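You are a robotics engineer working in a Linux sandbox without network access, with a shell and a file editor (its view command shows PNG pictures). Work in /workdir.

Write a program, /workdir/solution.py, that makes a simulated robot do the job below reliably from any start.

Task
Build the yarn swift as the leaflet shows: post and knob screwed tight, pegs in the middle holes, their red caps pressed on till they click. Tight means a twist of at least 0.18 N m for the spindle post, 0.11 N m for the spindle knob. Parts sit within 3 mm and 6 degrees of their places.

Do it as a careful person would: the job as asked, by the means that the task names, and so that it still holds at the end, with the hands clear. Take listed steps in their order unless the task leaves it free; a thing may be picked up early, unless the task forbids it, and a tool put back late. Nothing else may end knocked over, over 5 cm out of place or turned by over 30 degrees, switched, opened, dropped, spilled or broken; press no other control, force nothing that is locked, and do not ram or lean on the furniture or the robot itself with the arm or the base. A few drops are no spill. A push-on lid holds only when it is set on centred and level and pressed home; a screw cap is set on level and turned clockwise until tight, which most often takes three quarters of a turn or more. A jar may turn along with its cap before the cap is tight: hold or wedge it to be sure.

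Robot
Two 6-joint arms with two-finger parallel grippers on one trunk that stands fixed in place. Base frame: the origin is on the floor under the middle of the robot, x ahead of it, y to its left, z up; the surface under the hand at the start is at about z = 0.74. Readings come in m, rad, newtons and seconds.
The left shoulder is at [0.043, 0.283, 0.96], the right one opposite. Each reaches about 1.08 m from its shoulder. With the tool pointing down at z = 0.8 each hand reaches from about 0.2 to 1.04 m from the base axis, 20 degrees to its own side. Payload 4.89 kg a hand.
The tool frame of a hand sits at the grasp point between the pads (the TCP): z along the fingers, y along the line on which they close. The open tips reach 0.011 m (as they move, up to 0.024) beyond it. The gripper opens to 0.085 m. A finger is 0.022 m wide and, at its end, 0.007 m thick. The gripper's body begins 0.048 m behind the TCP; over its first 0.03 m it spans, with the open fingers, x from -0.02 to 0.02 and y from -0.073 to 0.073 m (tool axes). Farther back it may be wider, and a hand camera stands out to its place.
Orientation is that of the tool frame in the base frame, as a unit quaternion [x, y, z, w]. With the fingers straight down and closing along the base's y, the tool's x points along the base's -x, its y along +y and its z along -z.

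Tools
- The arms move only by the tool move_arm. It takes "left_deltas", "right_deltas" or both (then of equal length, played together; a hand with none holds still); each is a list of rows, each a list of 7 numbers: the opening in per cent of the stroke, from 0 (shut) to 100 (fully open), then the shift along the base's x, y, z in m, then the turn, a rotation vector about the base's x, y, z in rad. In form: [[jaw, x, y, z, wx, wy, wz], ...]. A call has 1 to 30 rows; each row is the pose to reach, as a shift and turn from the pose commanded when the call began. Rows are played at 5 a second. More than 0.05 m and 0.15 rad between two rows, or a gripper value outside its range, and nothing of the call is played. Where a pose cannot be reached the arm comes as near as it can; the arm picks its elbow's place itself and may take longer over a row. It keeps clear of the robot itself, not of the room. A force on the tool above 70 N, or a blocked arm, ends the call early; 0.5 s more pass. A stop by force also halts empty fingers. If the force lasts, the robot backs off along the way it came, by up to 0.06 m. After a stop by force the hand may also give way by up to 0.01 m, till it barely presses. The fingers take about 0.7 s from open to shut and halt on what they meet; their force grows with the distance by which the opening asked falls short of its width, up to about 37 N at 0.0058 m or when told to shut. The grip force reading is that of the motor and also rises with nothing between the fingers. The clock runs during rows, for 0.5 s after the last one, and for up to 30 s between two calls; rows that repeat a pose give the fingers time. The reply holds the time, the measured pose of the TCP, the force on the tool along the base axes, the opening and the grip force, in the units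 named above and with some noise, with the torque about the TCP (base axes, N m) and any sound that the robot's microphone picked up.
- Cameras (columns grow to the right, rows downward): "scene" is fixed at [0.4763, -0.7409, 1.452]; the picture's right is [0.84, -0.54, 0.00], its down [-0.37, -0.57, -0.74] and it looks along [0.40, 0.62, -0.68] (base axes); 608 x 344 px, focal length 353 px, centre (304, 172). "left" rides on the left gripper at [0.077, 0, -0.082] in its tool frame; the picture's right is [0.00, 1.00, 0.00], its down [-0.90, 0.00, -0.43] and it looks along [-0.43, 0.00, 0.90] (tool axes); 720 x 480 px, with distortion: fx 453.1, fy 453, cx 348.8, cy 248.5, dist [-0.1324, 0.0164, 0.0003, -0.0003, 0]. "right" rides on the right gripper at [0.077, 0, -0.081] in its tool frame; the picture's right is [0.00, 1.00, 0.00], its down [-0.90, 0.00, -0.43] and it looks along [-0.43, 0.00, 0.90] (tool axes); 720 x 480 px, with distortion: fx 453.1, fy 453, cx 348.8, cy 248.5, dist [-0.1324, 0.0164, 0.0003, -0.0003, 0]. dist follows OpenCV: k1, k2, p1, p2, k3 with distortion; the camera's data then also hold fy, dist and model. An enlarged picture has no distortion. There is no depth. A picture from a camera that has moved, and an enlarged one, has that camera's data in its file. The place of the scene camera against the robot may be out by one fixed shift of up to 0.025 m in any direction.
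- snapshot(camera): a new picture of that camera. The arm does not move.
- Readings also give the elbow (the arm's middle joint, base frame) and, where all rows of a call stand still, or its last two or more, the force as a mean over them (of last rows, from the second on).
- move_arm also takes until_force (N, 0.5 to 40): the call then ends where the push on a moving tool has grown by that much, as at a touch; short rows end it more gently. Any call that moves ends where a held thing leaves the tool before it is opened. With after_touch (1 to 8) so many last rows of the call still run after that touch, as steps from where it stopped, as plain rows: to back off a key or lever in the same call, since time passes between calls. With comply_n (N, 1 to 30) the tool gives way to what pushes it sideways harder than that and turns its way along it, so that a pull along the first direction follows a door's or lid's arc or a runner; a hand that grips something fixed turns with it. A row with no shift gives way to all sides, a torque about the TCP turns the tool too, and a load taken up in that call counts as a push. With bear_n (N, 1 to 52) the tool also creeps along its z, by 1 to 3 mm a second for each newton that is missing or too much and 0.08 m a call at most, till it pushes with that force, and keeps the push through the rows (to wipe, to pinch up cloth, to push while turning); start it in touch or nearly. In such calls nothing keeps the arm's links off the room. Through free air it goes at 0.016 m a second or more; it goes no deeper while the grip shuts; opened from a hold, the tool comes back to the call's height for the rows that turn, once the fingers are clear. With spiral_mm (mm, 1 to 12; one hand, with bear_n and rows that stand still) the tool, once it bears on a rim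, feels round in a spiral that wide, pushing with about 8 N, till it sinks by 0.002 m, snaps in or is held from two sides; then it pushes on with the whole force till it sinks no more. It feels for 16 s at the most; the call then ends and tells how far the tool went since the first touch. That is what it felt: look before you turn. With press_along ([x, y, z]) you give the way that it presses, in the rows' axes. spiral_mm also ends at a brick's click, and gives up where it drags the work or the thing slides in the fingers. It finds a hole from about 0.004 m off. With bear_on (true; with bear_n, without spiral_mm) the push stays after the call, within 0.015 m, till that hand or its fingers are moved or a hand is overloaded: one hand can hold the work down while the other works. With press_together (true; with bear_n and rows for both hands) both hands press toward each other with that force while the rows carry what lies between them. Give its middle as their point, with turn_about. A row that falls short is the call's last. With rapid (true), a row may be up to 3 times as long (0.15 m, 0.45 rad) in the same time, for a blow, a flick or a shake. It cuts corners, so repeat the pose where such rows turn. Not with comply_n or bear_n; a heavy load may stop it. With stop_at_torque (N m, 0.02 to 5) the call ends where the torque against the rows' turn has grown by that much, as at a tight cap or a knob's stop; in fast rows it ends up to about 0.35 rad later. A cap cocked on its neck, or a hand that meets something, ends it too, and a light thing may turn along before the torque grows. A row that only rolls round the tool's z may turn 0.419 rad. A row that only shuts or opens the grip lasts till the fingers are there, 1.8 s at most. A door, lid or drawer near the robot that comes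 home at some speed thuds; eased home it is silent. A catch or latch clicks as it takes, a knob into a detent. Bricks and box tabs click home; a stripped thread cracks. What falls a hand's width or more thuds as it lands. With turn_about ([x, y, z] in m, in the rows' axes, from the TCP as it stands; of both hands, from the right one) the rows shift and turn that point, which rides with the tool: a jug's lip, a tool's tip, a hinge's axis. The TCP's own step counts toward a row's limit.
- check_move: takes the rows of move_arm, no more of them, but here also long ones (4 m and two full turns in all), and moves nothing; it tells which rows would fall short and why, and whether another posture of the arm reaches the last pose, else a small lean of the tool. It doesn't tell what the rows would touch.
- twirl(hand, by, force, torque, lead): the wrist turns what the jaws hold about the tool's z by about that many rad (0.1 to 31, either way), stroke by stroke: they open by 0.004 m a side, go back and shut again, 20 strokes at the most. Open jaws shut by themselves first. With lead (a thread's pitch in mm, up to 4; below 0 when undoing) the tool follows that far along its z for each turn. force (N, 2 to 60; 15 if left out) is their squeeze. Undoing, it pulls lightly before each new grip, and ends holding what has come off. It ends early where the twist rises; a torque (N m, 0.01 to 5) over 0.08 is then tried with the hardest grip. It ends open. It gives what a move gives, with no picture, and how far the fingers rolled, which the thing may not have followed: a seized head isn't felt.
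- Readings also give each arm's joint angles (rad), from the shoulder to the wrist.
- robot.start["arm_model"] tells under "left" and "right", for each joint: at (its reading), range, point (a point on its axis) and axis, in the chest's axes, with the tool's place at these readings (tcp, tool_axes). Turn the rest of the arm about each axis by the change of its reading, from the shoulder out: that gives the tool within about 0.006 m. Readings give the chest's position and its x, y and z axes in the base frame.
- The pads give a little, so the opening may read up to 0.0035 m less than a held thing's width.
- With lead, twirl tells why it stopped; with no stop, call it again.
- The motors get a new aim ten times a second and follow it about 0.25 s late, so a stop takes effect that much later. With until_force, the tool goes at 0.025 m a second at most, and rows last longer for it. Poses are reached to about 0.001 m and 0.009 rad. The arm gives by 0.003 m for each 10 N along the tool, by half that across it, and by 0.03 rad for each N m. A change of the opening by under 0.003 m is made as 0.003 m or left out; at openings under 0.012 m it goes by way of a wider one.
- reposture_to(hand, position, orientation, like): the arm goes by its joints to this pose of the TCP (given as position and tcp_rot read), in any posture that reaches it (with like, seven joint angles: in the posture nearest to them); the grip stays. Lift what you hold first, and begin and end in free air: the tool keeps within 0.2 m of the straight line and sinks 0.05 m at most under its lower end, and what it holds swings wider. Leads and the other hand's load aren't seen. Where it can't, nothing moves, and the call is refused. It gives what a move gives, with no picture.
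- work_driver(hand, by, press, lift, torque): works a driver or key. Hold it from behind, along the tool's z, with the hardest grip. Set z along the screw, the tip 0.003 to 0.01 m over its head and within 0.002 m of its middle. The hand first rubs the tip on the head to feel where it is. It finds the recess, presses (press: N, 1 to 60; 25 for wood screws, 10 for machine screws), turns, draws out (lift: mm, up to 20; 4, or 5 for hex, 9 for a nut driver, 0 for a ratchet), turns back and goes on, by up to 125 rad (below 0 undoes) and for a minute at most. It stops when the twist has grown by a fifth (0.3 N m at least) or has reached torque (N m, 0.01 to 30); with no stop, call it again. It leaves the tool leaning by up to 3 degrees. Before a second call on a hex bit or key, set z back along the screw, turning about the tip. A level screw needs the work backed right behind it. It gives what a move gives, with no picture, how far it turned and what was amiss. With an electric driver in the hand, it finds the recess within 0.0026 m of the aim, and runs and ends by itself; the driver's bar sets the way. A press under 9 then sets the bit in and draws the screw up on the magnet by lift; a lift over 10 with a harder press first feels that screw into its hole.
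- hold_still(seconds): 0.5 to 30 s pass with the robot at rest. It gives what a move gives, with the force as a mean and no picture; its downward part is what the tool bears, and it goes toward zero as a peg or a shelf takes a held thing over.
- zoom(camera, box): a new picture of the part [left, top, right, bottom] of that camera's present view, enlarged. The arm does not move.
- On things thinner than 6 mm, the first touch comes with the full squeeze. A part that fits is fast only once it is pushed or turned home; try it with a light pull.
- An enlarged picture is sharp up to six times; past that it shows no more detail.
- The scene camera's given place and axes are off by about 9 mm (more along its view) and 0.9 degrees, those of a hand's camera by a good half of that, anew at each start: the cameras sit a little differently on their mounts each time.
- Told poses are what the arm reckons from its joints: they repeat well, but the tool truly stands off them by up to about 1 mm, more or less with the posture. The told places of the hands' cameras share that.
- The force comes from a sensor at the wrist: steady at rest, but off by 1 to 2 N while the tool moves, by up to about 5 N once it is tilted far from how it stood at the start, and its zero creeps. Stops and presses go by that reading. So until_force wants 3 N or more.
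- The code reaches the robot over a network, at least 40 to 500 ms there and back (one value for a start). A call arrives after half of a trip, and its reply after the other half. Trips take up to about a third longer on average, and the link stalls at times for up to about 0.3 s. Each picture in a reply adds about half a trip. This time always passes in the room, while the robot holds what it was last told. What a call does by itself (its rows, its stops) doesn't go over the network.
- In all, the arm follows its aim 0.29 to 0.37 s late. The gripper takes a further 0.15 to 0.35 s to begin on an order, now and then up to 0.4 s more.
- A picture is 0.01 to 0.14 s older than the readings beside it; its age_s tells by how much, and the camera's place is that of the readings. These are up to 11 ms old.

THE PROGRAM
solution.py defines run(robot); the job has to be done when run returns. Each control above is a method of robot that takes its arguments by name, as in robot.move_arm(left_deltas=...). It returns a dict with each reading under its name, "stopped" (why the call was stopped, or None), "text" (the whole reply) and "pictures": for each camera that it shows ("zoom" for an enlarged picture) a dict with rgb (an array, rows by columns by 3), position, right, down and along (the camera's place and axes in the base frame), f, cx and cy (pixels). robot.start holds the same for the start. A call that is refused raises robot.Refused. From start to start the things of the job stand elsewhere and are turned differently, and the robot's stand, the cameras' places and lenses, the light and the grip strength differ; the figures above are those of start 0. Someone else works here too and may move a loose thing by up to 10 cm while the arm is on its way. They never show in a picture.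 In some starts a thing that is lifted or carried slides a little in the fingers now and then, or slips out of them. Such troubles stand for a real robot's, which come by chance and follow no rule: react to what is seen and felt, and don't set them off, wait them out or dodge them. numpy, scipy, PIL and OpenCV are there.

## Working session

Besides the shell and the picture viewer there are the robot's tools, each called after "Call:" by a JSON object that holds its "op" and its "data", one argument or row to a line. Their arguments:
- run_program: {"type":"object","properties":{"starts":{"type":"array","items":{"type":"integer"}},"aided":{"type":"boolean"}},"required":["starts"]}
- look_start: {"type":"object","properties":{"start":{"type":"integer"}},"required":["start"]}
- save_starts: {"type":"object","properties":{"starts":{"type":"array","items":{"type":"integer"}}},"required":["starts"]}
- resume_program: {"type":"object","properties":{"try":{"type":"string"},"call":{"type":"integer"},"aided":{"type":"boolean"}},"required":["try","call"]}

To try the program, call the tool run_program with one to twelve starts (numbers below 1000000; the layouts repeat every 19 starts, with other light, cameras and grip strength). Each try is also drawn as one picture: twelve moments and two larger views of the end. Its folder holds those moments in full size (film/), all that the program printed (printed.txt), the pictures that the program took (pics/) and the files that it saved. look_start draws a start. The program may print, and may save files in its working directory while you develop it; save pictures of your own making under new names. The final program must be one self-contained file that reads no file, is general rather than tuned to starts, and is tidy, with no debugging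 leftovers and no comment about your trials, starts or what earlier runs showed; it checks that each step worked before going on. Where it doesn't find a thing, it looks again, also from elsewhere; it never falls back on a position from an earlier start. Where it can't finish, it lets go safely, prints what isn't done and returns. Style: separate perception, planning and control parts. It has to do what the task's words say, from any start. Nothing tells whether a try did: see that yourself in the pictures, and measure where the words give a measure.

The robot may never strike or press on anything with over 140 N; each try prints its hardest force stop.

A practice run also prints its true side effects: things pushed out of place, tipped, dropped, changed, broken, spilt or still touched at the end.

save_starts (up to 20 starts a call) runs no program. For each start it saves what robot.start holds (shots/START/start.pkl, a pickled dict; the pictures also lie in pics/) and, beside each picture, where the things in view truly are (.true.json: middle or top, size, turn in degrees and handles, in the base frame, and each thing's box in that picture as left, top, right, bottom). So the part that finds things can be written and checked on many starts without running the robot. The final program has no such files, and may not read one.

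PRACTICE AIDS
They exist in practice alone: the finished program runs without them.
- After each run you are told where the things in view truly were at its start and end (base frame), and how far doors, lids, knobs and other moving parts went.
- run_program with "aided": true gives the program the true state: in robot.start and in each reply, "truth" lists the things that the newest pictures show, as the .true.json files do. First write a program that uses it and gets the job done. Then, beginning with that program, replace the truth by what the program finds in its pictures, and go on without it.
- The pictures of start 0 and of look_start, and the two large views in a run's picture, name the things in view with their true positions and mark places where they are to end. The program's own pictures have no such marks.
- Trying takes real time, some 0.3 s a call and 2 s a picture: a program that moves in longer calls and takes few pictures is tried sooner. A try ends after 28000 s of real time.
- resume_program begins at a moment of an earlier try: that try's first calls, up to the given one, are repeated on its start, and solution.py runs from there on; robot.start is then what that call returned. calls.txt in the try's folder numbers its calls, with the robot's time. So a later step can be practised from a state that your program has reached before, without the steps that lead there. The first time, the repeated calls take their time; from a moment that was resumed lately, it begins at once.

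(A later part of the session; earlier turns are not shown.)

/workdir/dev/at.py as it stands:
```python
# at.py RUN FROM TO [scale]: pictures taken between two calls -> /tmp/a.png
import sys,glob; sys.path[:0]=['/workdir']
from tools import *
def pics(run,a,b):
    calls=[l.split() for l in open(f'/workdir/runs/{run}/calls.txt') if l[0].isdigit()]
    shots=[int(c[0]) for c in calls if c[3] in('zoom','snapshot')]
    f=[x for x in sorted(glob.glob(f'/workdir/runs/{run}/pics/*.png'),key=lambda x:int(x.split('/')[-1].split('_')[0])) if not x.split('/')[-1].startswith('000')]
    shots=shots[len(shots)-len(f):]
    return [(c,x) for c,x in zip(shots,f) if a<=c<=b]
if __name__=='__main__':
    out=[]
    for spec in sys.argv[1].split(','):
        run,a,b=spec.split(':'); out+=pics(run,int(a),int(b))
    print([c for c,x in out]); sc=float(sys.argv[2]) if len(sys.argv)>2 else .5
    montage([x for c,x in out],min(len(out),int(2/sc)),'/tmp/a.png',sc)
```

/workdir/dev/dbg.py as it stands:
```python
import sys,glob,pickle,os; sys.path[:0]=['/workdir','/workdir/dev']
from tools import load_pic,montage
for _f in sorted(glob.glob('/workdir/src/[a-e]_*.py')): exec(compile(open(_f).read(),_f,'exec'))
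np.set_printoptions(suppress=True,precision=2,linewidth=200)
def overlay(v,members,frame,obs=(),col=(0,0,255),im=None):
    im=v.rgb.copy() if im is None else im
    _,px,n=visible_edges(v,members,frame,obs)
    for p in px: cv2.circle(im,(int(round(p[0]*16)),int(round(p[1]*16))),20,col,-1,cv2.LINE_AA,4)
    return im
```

```bash
cd /workdir && for r in runs/055_start*; do echo $r; grep -E 'PICK cap seat|in hand cap|seat cap|slid\?|lowered|inspect cap' $r/log.txt | awk '/PICK cap/{f=1} f' | cut -c1-110 | head -30; done 2>/dev/null | head -130; cat dev/clean.py; cat dev/st.py dev/sv.py
```

```text
runs/055_start19
547 PICK cap seat left 0.0 0.476 [0.69 0.06 0.74] [-0.33  0.81  1.44  0.    0.   -0.07]
551 inspect cap [1.52 0.16 0.  ] 1.0 84
556 in hand cap [-0.05  0.75  0.    0.   -0.   -0.  ] 0.909 44
558 in hand cap [-0.02  0.3  -0.   -0.   -0.   -0.01] 0.956 45
560 seat cap [ 0.7  -0.28  0.22] 0.911 192
563  lowered [-0.02 -0.18  1.78] [0.6 0.2 1. ] [0.01 0.07 0.03]
564 in hand cap [ 0.47 -0.26 -0.    0.    0.   -0.01] 0.933 45
567 inspect cap [ 0.95 -0.96  0.  ] 0.872 86
567 PICK cap seat right 0.0 0.493 [ 0.79 -0.26  0.74] [0.04 0.85 1.37 0.   0.   0.04]
570 inspect cap [-0.46  0.22  0.  ] 0.988 85
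575 in hand cap [0.18 0.4  0.   0.   0.   0.  ] 1.0 45
577 in hand cap [-0.16  0.14  0.    0.   -0.    0.  ] 0.957 46
579 seat cap [ 0.46 -0.03 -0.71] 0.916 179
582  lowered [ 0.58 -0.15  1.71] [ 0.3 -0.3  0. ] [0.05 0.06 0.02]
583 in hand cap [ 0.14  0.3   0.   -0.   -0.    0.  ] 1.0 46
586 inspect cap [ 1.21 -0.18  0.  ] 0.964 83
586 PICK cap seat right 0.3 1.141 [ 0.72 -0.23  0.74] [ 0.05  0.77  1.48 -0.13  0.08 -2.57]
589 inspect cap [ 0.15 -0.22  0.  ] 0.976 85
594 in hand cap [ 0.45 -0.46  0.    0.    0.    0.31] 1.0 43
598 in hand cap [-0.56  0.57  0.   -0.    0.   -0.34] 0.93 43
600 seat cap [ 0.23  0.3  -0.36] 0.748 147
603  lowered [0.36 0.28 2.28] [-0.1  0.  -0.2] [ 0.   -0.01  0.03]
604 in hand cap [ 0.34  0.38  0.    0.    0.   -0.32] 1.0 44
607 inspect cap [1.   0.97 0.  ] 0.893 84
607 PICK cap seat right 0.3 2.041 [ 0.95 -0.14  0.74] [ 0.14  1.29  0.5   0.12  0.09 -0.64]
609 inspect cap [-0.29  0.03  0.  ] 0.913 69
614 in hand cap [ 0.35  0.33  0.    0.    0.   -0.33] 0.976 42
616 in hand cap [ 0.45 -0.02 -0.    0.    0.   -0.05] 0.929 42
618 seat cap [ 0.15  0.27 -0.34] 0.788 146
621  lowered [ 0.26 -0.05  1.82] [-0.4 -0.1 -0.4] [ 0.02 -0.06  0.02]
runs/055_start20
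560 PICK cap seat right 0.0 0.53 [ 0.78 -0.24  0.74] [ 0.07  0.84  1.37  0.    0.   -0.46]
562 inspect cap [-0.62 -0.28  0.  ] 1.0 83
567 in hand cap [-0.4   0.28  0.    0.   -0.    0.  ] 0.927 41
569 in hand cap [ 0.14  0.23  0.    0.    0.   -0.  ] 0.951 41
571 seat cap [-0.01  0.24  0.26] 0.915 165
574  lowered [0.39 0.08 1.65] [-0.9 -0.2 -0.7] [ 0.06 -0.1   0.03]
575 in hand cap [-0.02 -0.18  0.   -0.    0.   -0.  ] 0.805 41
578 inspect cap [ 0.65 -0.04  0.  ] 0.894 85
578 PICK cap seat right 0.0 0.65 [ 0.86 -0.24  0.74] [ 0.06  1.01  1.04  0.    0.   -0.73]
580 inspect cap [0.44 1.3  0.  ] 0.988 84
585 in hand cap [0.16 0.41 0.   0.   0.   0.  ] 0.867 45
588 in hand cap [ 0.28 -0.5   0.   -0.    0.    0.  ] 0.978 46
590 seat cap [0.04 0.05 0.18] 0.883 171
593  lowered [0.64 0.08 1.92] [-0.6 -0.1 -0.4] [ 0.03 -0.06  0.02]
594 in hand cap [ 0.01  0.07 -0.    0.    0.    0.  ] 0.935 46
597 inspect cap [1.8  0.23 0.  ] 0.812 85
597 PICK cap seat right 0.0 0.731 [ 0.66 -0.39  0.74] [-0.17  0.6   1.86  0.    0.    0.09]
599 inspect cap [-0.13 -0.37  0.  ] 1.0 83
604 in hand cap [ 0.13  0.2  -0.    0.   -0.   -0.  ] 0.978 45
607 in hand cap [ 0.65 -0.09  0.    0.   -0.    0.  ] 0.826 46
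609 seat cap [-0.42  0.43 -0.42] 0.857 161
612  lowered [ 0.31 -0.19  1.72] [-0.5  0.  -0.1] [ 0.01 -0.03  0.02]
613 in hand cap [-1.34 -0.14 -0.    0.    0.    0.  ] 0.932 44
613    slid? [-0.63 -0.14 -0.65 -0.   -0.    0.  ] 0.909 44
616 inspect cap [0.7  0.53 0.  ] 0.964 84
616 PICK cap seat right 0.6 1.883 [ 0.96 -0.1   0.74] [ 0.22  1.27  0.6   0.29 -0.06  0.21]
618 inspect cap [0.86 1.05 0.  ] 0.963 82
623 in hand cap [ 0.27 -0.08  0.    0.    0.   -0.13] 0.941 51
625 in hand cap [ 0.13  0.26 -0.    0.    0.   -0.05] 1.0 52
627 seat cap [-0.    0.23  0.16] 1.0 108
runs/055_start21
543 PICK cap seat right 0.0 0.598 [ 0.91 -0.27  0.74] [0.02 1.13 0.79 0.   0.   0.02]
546 inspect cap [-0.25  1.01  0.  ] 0.988 85
551 in hand cap [ 0.68  0.29 -0.    0.   -0.    0.  ] 0.956 45
553 in hand cap [ 0.27 -0.01 -0.   -0.    0.    0.  ] 0.667 45
553    slid? [-0.91 -0.01  1.76  0.   -0.   -0.  ] 1.0 45
555 seat cap [ 0.19  0.22 -0.44] 0.891 183
558  lowered [ 0.08 -0.03  1.48] [ 0.4 -0.3  0.7] [0.04 0.04 0.01]
559 in hand cap [-0.51  0.22 -0.   -0.    0.   -0.  ] 0.977 44
562 inspect cap [0.54 0.46 0.  ] 0.953 85
562 PICK cap seat right 0.0 0.626 [ 0.82 -0.22  0.74] [ 0.09  0.94  1.18  0.    0.   -0.43]
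564 inspect cap [-0.26  0.57  0.  ] 1.0 85
569 in hand cap [-0.32  0.03  0.   -0.   -0.   -0.  ] 0.956 45
571 in hand cap [ 0.41  0.54  0.   -0.   -0.    0.  ] 0.864 44
573 seat cap [ 0.27  0.25 -0.21] 0.871 178
576  lowered [-0.   -0.37  1.41] [ 0.1 -0.2 -0.8] [ 0.05  0.   -0.01]
577 in hand cap [-0.1  -0.08  0.    0.    0.   -0.  ] 0.841 44
580 inspect cap [ 1.27 -0.13  0.  ] 0.952 84
580 PICK cap seat right 0.6 1.912 [ 0.71 -0.24  0.74] [ 0.01  0.8   1.41 -0.26  0.15 -2.63]
583 inspect cap [0.79 0.23 0.  ] 1.0 83
588 in hand cap [ 0.48 -0.55 -0.   -0.    0.    0.67] 1.0 53
592 in hand cap [-0.27  0.73 -0.    0.   -0.   -0.46] 0.961 51
594 seat cap [ 0.9   0.41 -0.73] 0.991 116
597  lowered [ 0.31 -0.19  1.97] [-0.1  0.2  1.6] [-0.05  0.03  0.01]
598 in hand cap [-0.07 -0.12 -0.    0.    0.    0.  ] 0.961 51
601 inspect cap [1.59 0.69 0.  ] 1.0 82
601 PICK cap seat right 0.3 2.079 [ 0.95 -0.13  0.74] [ 0.15  1.32  0.44  0.09  0.12 -0.9 ]
603 inspect cap [-0.08 -0.17  0.  ] 0.963 82
608 in hand cap [ 0.38 -0.19 -0.   -0.    0.    0.01] 0.918 49
611 in hand cap [-0.37  0.54 -0.    0.    0.   -0.3 ] 0.938 48
613 seat cap [ 0.24  0.28 -0.63] 0.813 139
runs/055_start22
523 PICK cap seat right 0.0 0.478 [ 0.71 -0.2   0.74] [ 0.14  0.74  1.58  0.    0.   -0.13]
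525 inspect cap [1.46 0.41 0.  ] 1.0 84
530 in hand cap [ 0.04  0.22  0.   -0.   -0.   -0.  ] 0.932 44
532 in hand cap [-0.46  0.13  0.    0.   -0.   -0.  ] 0.907 43
534 seat cap [-0.12  0.15  0.27] 0.864 184
537  lowered [ 0.32 -0.43  1.73] [ 0.9  0.  -0.7] [-0.02  0.09  0.04]
538 in hand cap [ 0.5  -0.52 -0.    0.   -0.   -0.  ] 0.848 46
541 inspect cap [ 0.45 -0.14  0.  ] 0.845 84
541 PICK cap seat right 0.3 0.81 [ 0.94 -0.22  0.74] [ 0.07  1.17  0.75  0.15  0.03 -0.19]
543 inspect cap [1.23 1.16 0.  ] 1.0 84
548 in hand cap [ 0.11 -0.11 -0.    0.    0.   -0.05] 0.66 50
548    slid? [ 0.7   0.16 -1.07 -0.    0.   -0.01] 0.922 51
550 in hand cap [ 0.2  -0.02 -0.    0.    0.   -0.15] 0.941 51
552 seat cap [-0.    0.04  0.57] 0.816 152
555  lowered [-0.14 -0.13  1.55] [1.  0.4 0.4] [-0.07  0.13  0.02]
556 in hand cap [-0.14 -0.1   0.   -0.    0.   -0.25] 0.98 50
559 inspect cap [0.36 0.47 0.  ] 0.783 83
559 PICK cap seat right 0.3 0.944 [ 0.66 -0.2   0.74] [ 0.12  0.7   1.62 -0.14  0.06  0.38]
561 inspect cap [ 1.04 -0.17  0.  ] 1.0 79
566 in hand cap [-0.05 -0.03 -0.   -0.    0.   -0.12] 0.792 48
569 in hand cap [ 0.06  0.34  0.    0.    0.   -0.06] 0.723 47
571 seat cap [-0.72  0.51 -0.17] 0.721 197
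574  lowered [ 0.25 -0.28  1.67] [0.9 0.3 0.4] [-0.07  0.08  0.04]
575 in hand cap [-0.67 -0.16 -0.    0.    0.   -0.03] 1.0 47
578 inspect cap [0.27 0.52 0.  ] 0.949 79
578 PICK cap seat right 0.6 2.154 [ 1.05 -0.41  0.74] [-0.14  1.41  0.31  0.3   0.04 -0.13]
581 inspect cap [0.74 1.47 0.  ] 0.892 83
586 in hand cap [-0.21 -0.03  0.    0.    0.   -0.32] 0.6 50
586    slid? [ 0.71  0.03 -1.65  0.   -0.   -0.07] 1.0 50
589 in hand cap [ 0.04  0.46 -0.   -0.   -0.   -0.24] 1.0 52
runs/055_start23
558 PICK cap seat right 0.0 0.481 [ 0.84 -0.3   0.74] [-0.02  0.94  1.18  0.    0.   -0.02]
560 inspect cap [0.33 0.12 0.  ] 0.988 86
565 in hand cap [0.26 0.64 0.   0.   0.   0.  ] 0.978 45
567 in hand cap [ 0.54 -0.16  0.   -0.   -0.    0.  ] 1.0 46
569 seat cap [ 0.56  0.04 -0.52] 0.847 183
# offline: rebuild mounts and the first scene of a run that has no state files
exec(open('/workdir/dev/sv.py').read())
@functools.lru_cache(None)
def cam_of(run,side):
    f=f"/workdir/shots/{run.split('start')[1]}/start.pkl"
    if not os.path.exists(f): return _cam(side)
    st=pickle.load(open(f,'rb')); return inverse(pose(st[side+'_position'],Rotation.from_quat(st[side+'_tcp_rot']).as_matrix()))@View(st['pictures'][side]).told
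def raw_views(run,a,b,mounts,width=.085,side=None):
    out=[]
    for c,f in pics(run,a,b):
        name=f.split('/')[-1]; s='left' if 'left' in name else 'right' if 'right' in name else side
        p=load_pic(f); v=View(p,mounts[s])
        if p.get('dist') is not None:
            tool=v.told@inverse(cam_of(run,s)); v.fingers=[x.placed(tool) for x in finger_solids(width)]
        v.call,v.side=c,s; out.append(v)
    return out
def first_scene(run):
    cache=f'/tmp/first_{run}.pkl'
    if os.path.exists(cache): return pickle.load(open(cache,'rb'))
    global note
    keep=note; note=lambda *a:None
    ps=pics(run,0,80); zs=[c for c,f in ps if 'zoom' in f]; mounts={'left':np.zeros(6),'right':np.zeros(6)}
    every=raw_views(run,0,zs[0]-1,mounts); washers=find_washers(every); s=Scene()
    for side,cs in (('right',zs[:8]),('left',zs[8:16])):
        mounts[side],washers,sup=calibrate(raw_views(run,cs[0],cs[-1],mounts,side=side),washers,mounts[side]); print(side,sup)
    every=raw_views(run,0,zs[0]-1,mounts); find_fixtures(s,every,washers); find_lost(s,every)
    s.site=Planner(s,[Arm('left'),Arm('right')]).choose_site(); s.move_swift(s.site,s.site)
    note=keep; pickle.dump((s,mounts),open(cache,'wb')); return s,mounts
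# offline: load a saved state with a stub robot
exec(open('/workdir/dev/dbg.py').read())
exec(open('/workdir/exp/note.py').read())
def note(*a): print(*a)
class Stub:
    Refused=Exception
    def __init__(s):
        s.start=pickle.load(open('/workdir/shots/0/start.pkl','rb'))
def state(run,call):
    return load_state(Stub(),base64.b64encode(open(f'/workdir/runs/{run}/state_{call}.z','rb').read()))
# offline survey views
exec(open('/workdir/dev/st.py').read())
from at import pics
_st=pickle.load(open('/workdir/shots/0/start.pkl','rb'))
def _cam(side):
    v=View(_st['pictures'][side]); t=pose(_st[side+'_position'],Rotation.from_quat(_st[side+'_tcp_rot']).as_matrix()); return inverse(t)@v.told
def states(run): return sorted(int(f.split('_')[-1][:-2]) for f in glob.glob(f'/workdir/runs/{run}/state_*.z'))
def zoom_side(run,c):
    l=[x for x in open(f'/workdir/runs/{run}/log.txt') if ' PICK ' in x and int(x.split()[0])<=c]
    return 'left' if l and ' left ' in l[-1] else 'right'
def views(run,a,b,w=None,width=.085):
    w=w or state(run,states(run)[0]); out=[]
    calls={int(l.split()[0]):l for l in open(f'/workdir/runs/{run}/calls.txt') if l[0].isdigit()}
    for c,f in pics(run,a,b):
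        name=f.split('/')[-1]; side='left' if 'left' in name else 'right' if 'right' in name else zoom_side(run,c)
        p=load_pic(f); v=View(p,w.hands[side].mount); 
        if p.get('dist') is not None:
            tool=v.told@inverse(_cam(side)); v.fingers=[s.placed(tool) for s in finger_solids(width)]
        v.call=c; out.append(v)
    return out
PAL=np.array([[0,0,0],[40,110,60],[255,0,0],[255,220,0],[120,60,20],[240,190,110],[255,255,255],[130,130,150],[255,0,255]])
def topimg(top,path='/tmp/a.png',k=2):
    im=(top.shares@PAL).astype(np.uint8)[::-1,::-1]; cv2.imwrite(path,cv2.resize(im[...,::-1],None,fx=k,fy=k,interpolation=cv2.INTER_NEAREST))
```

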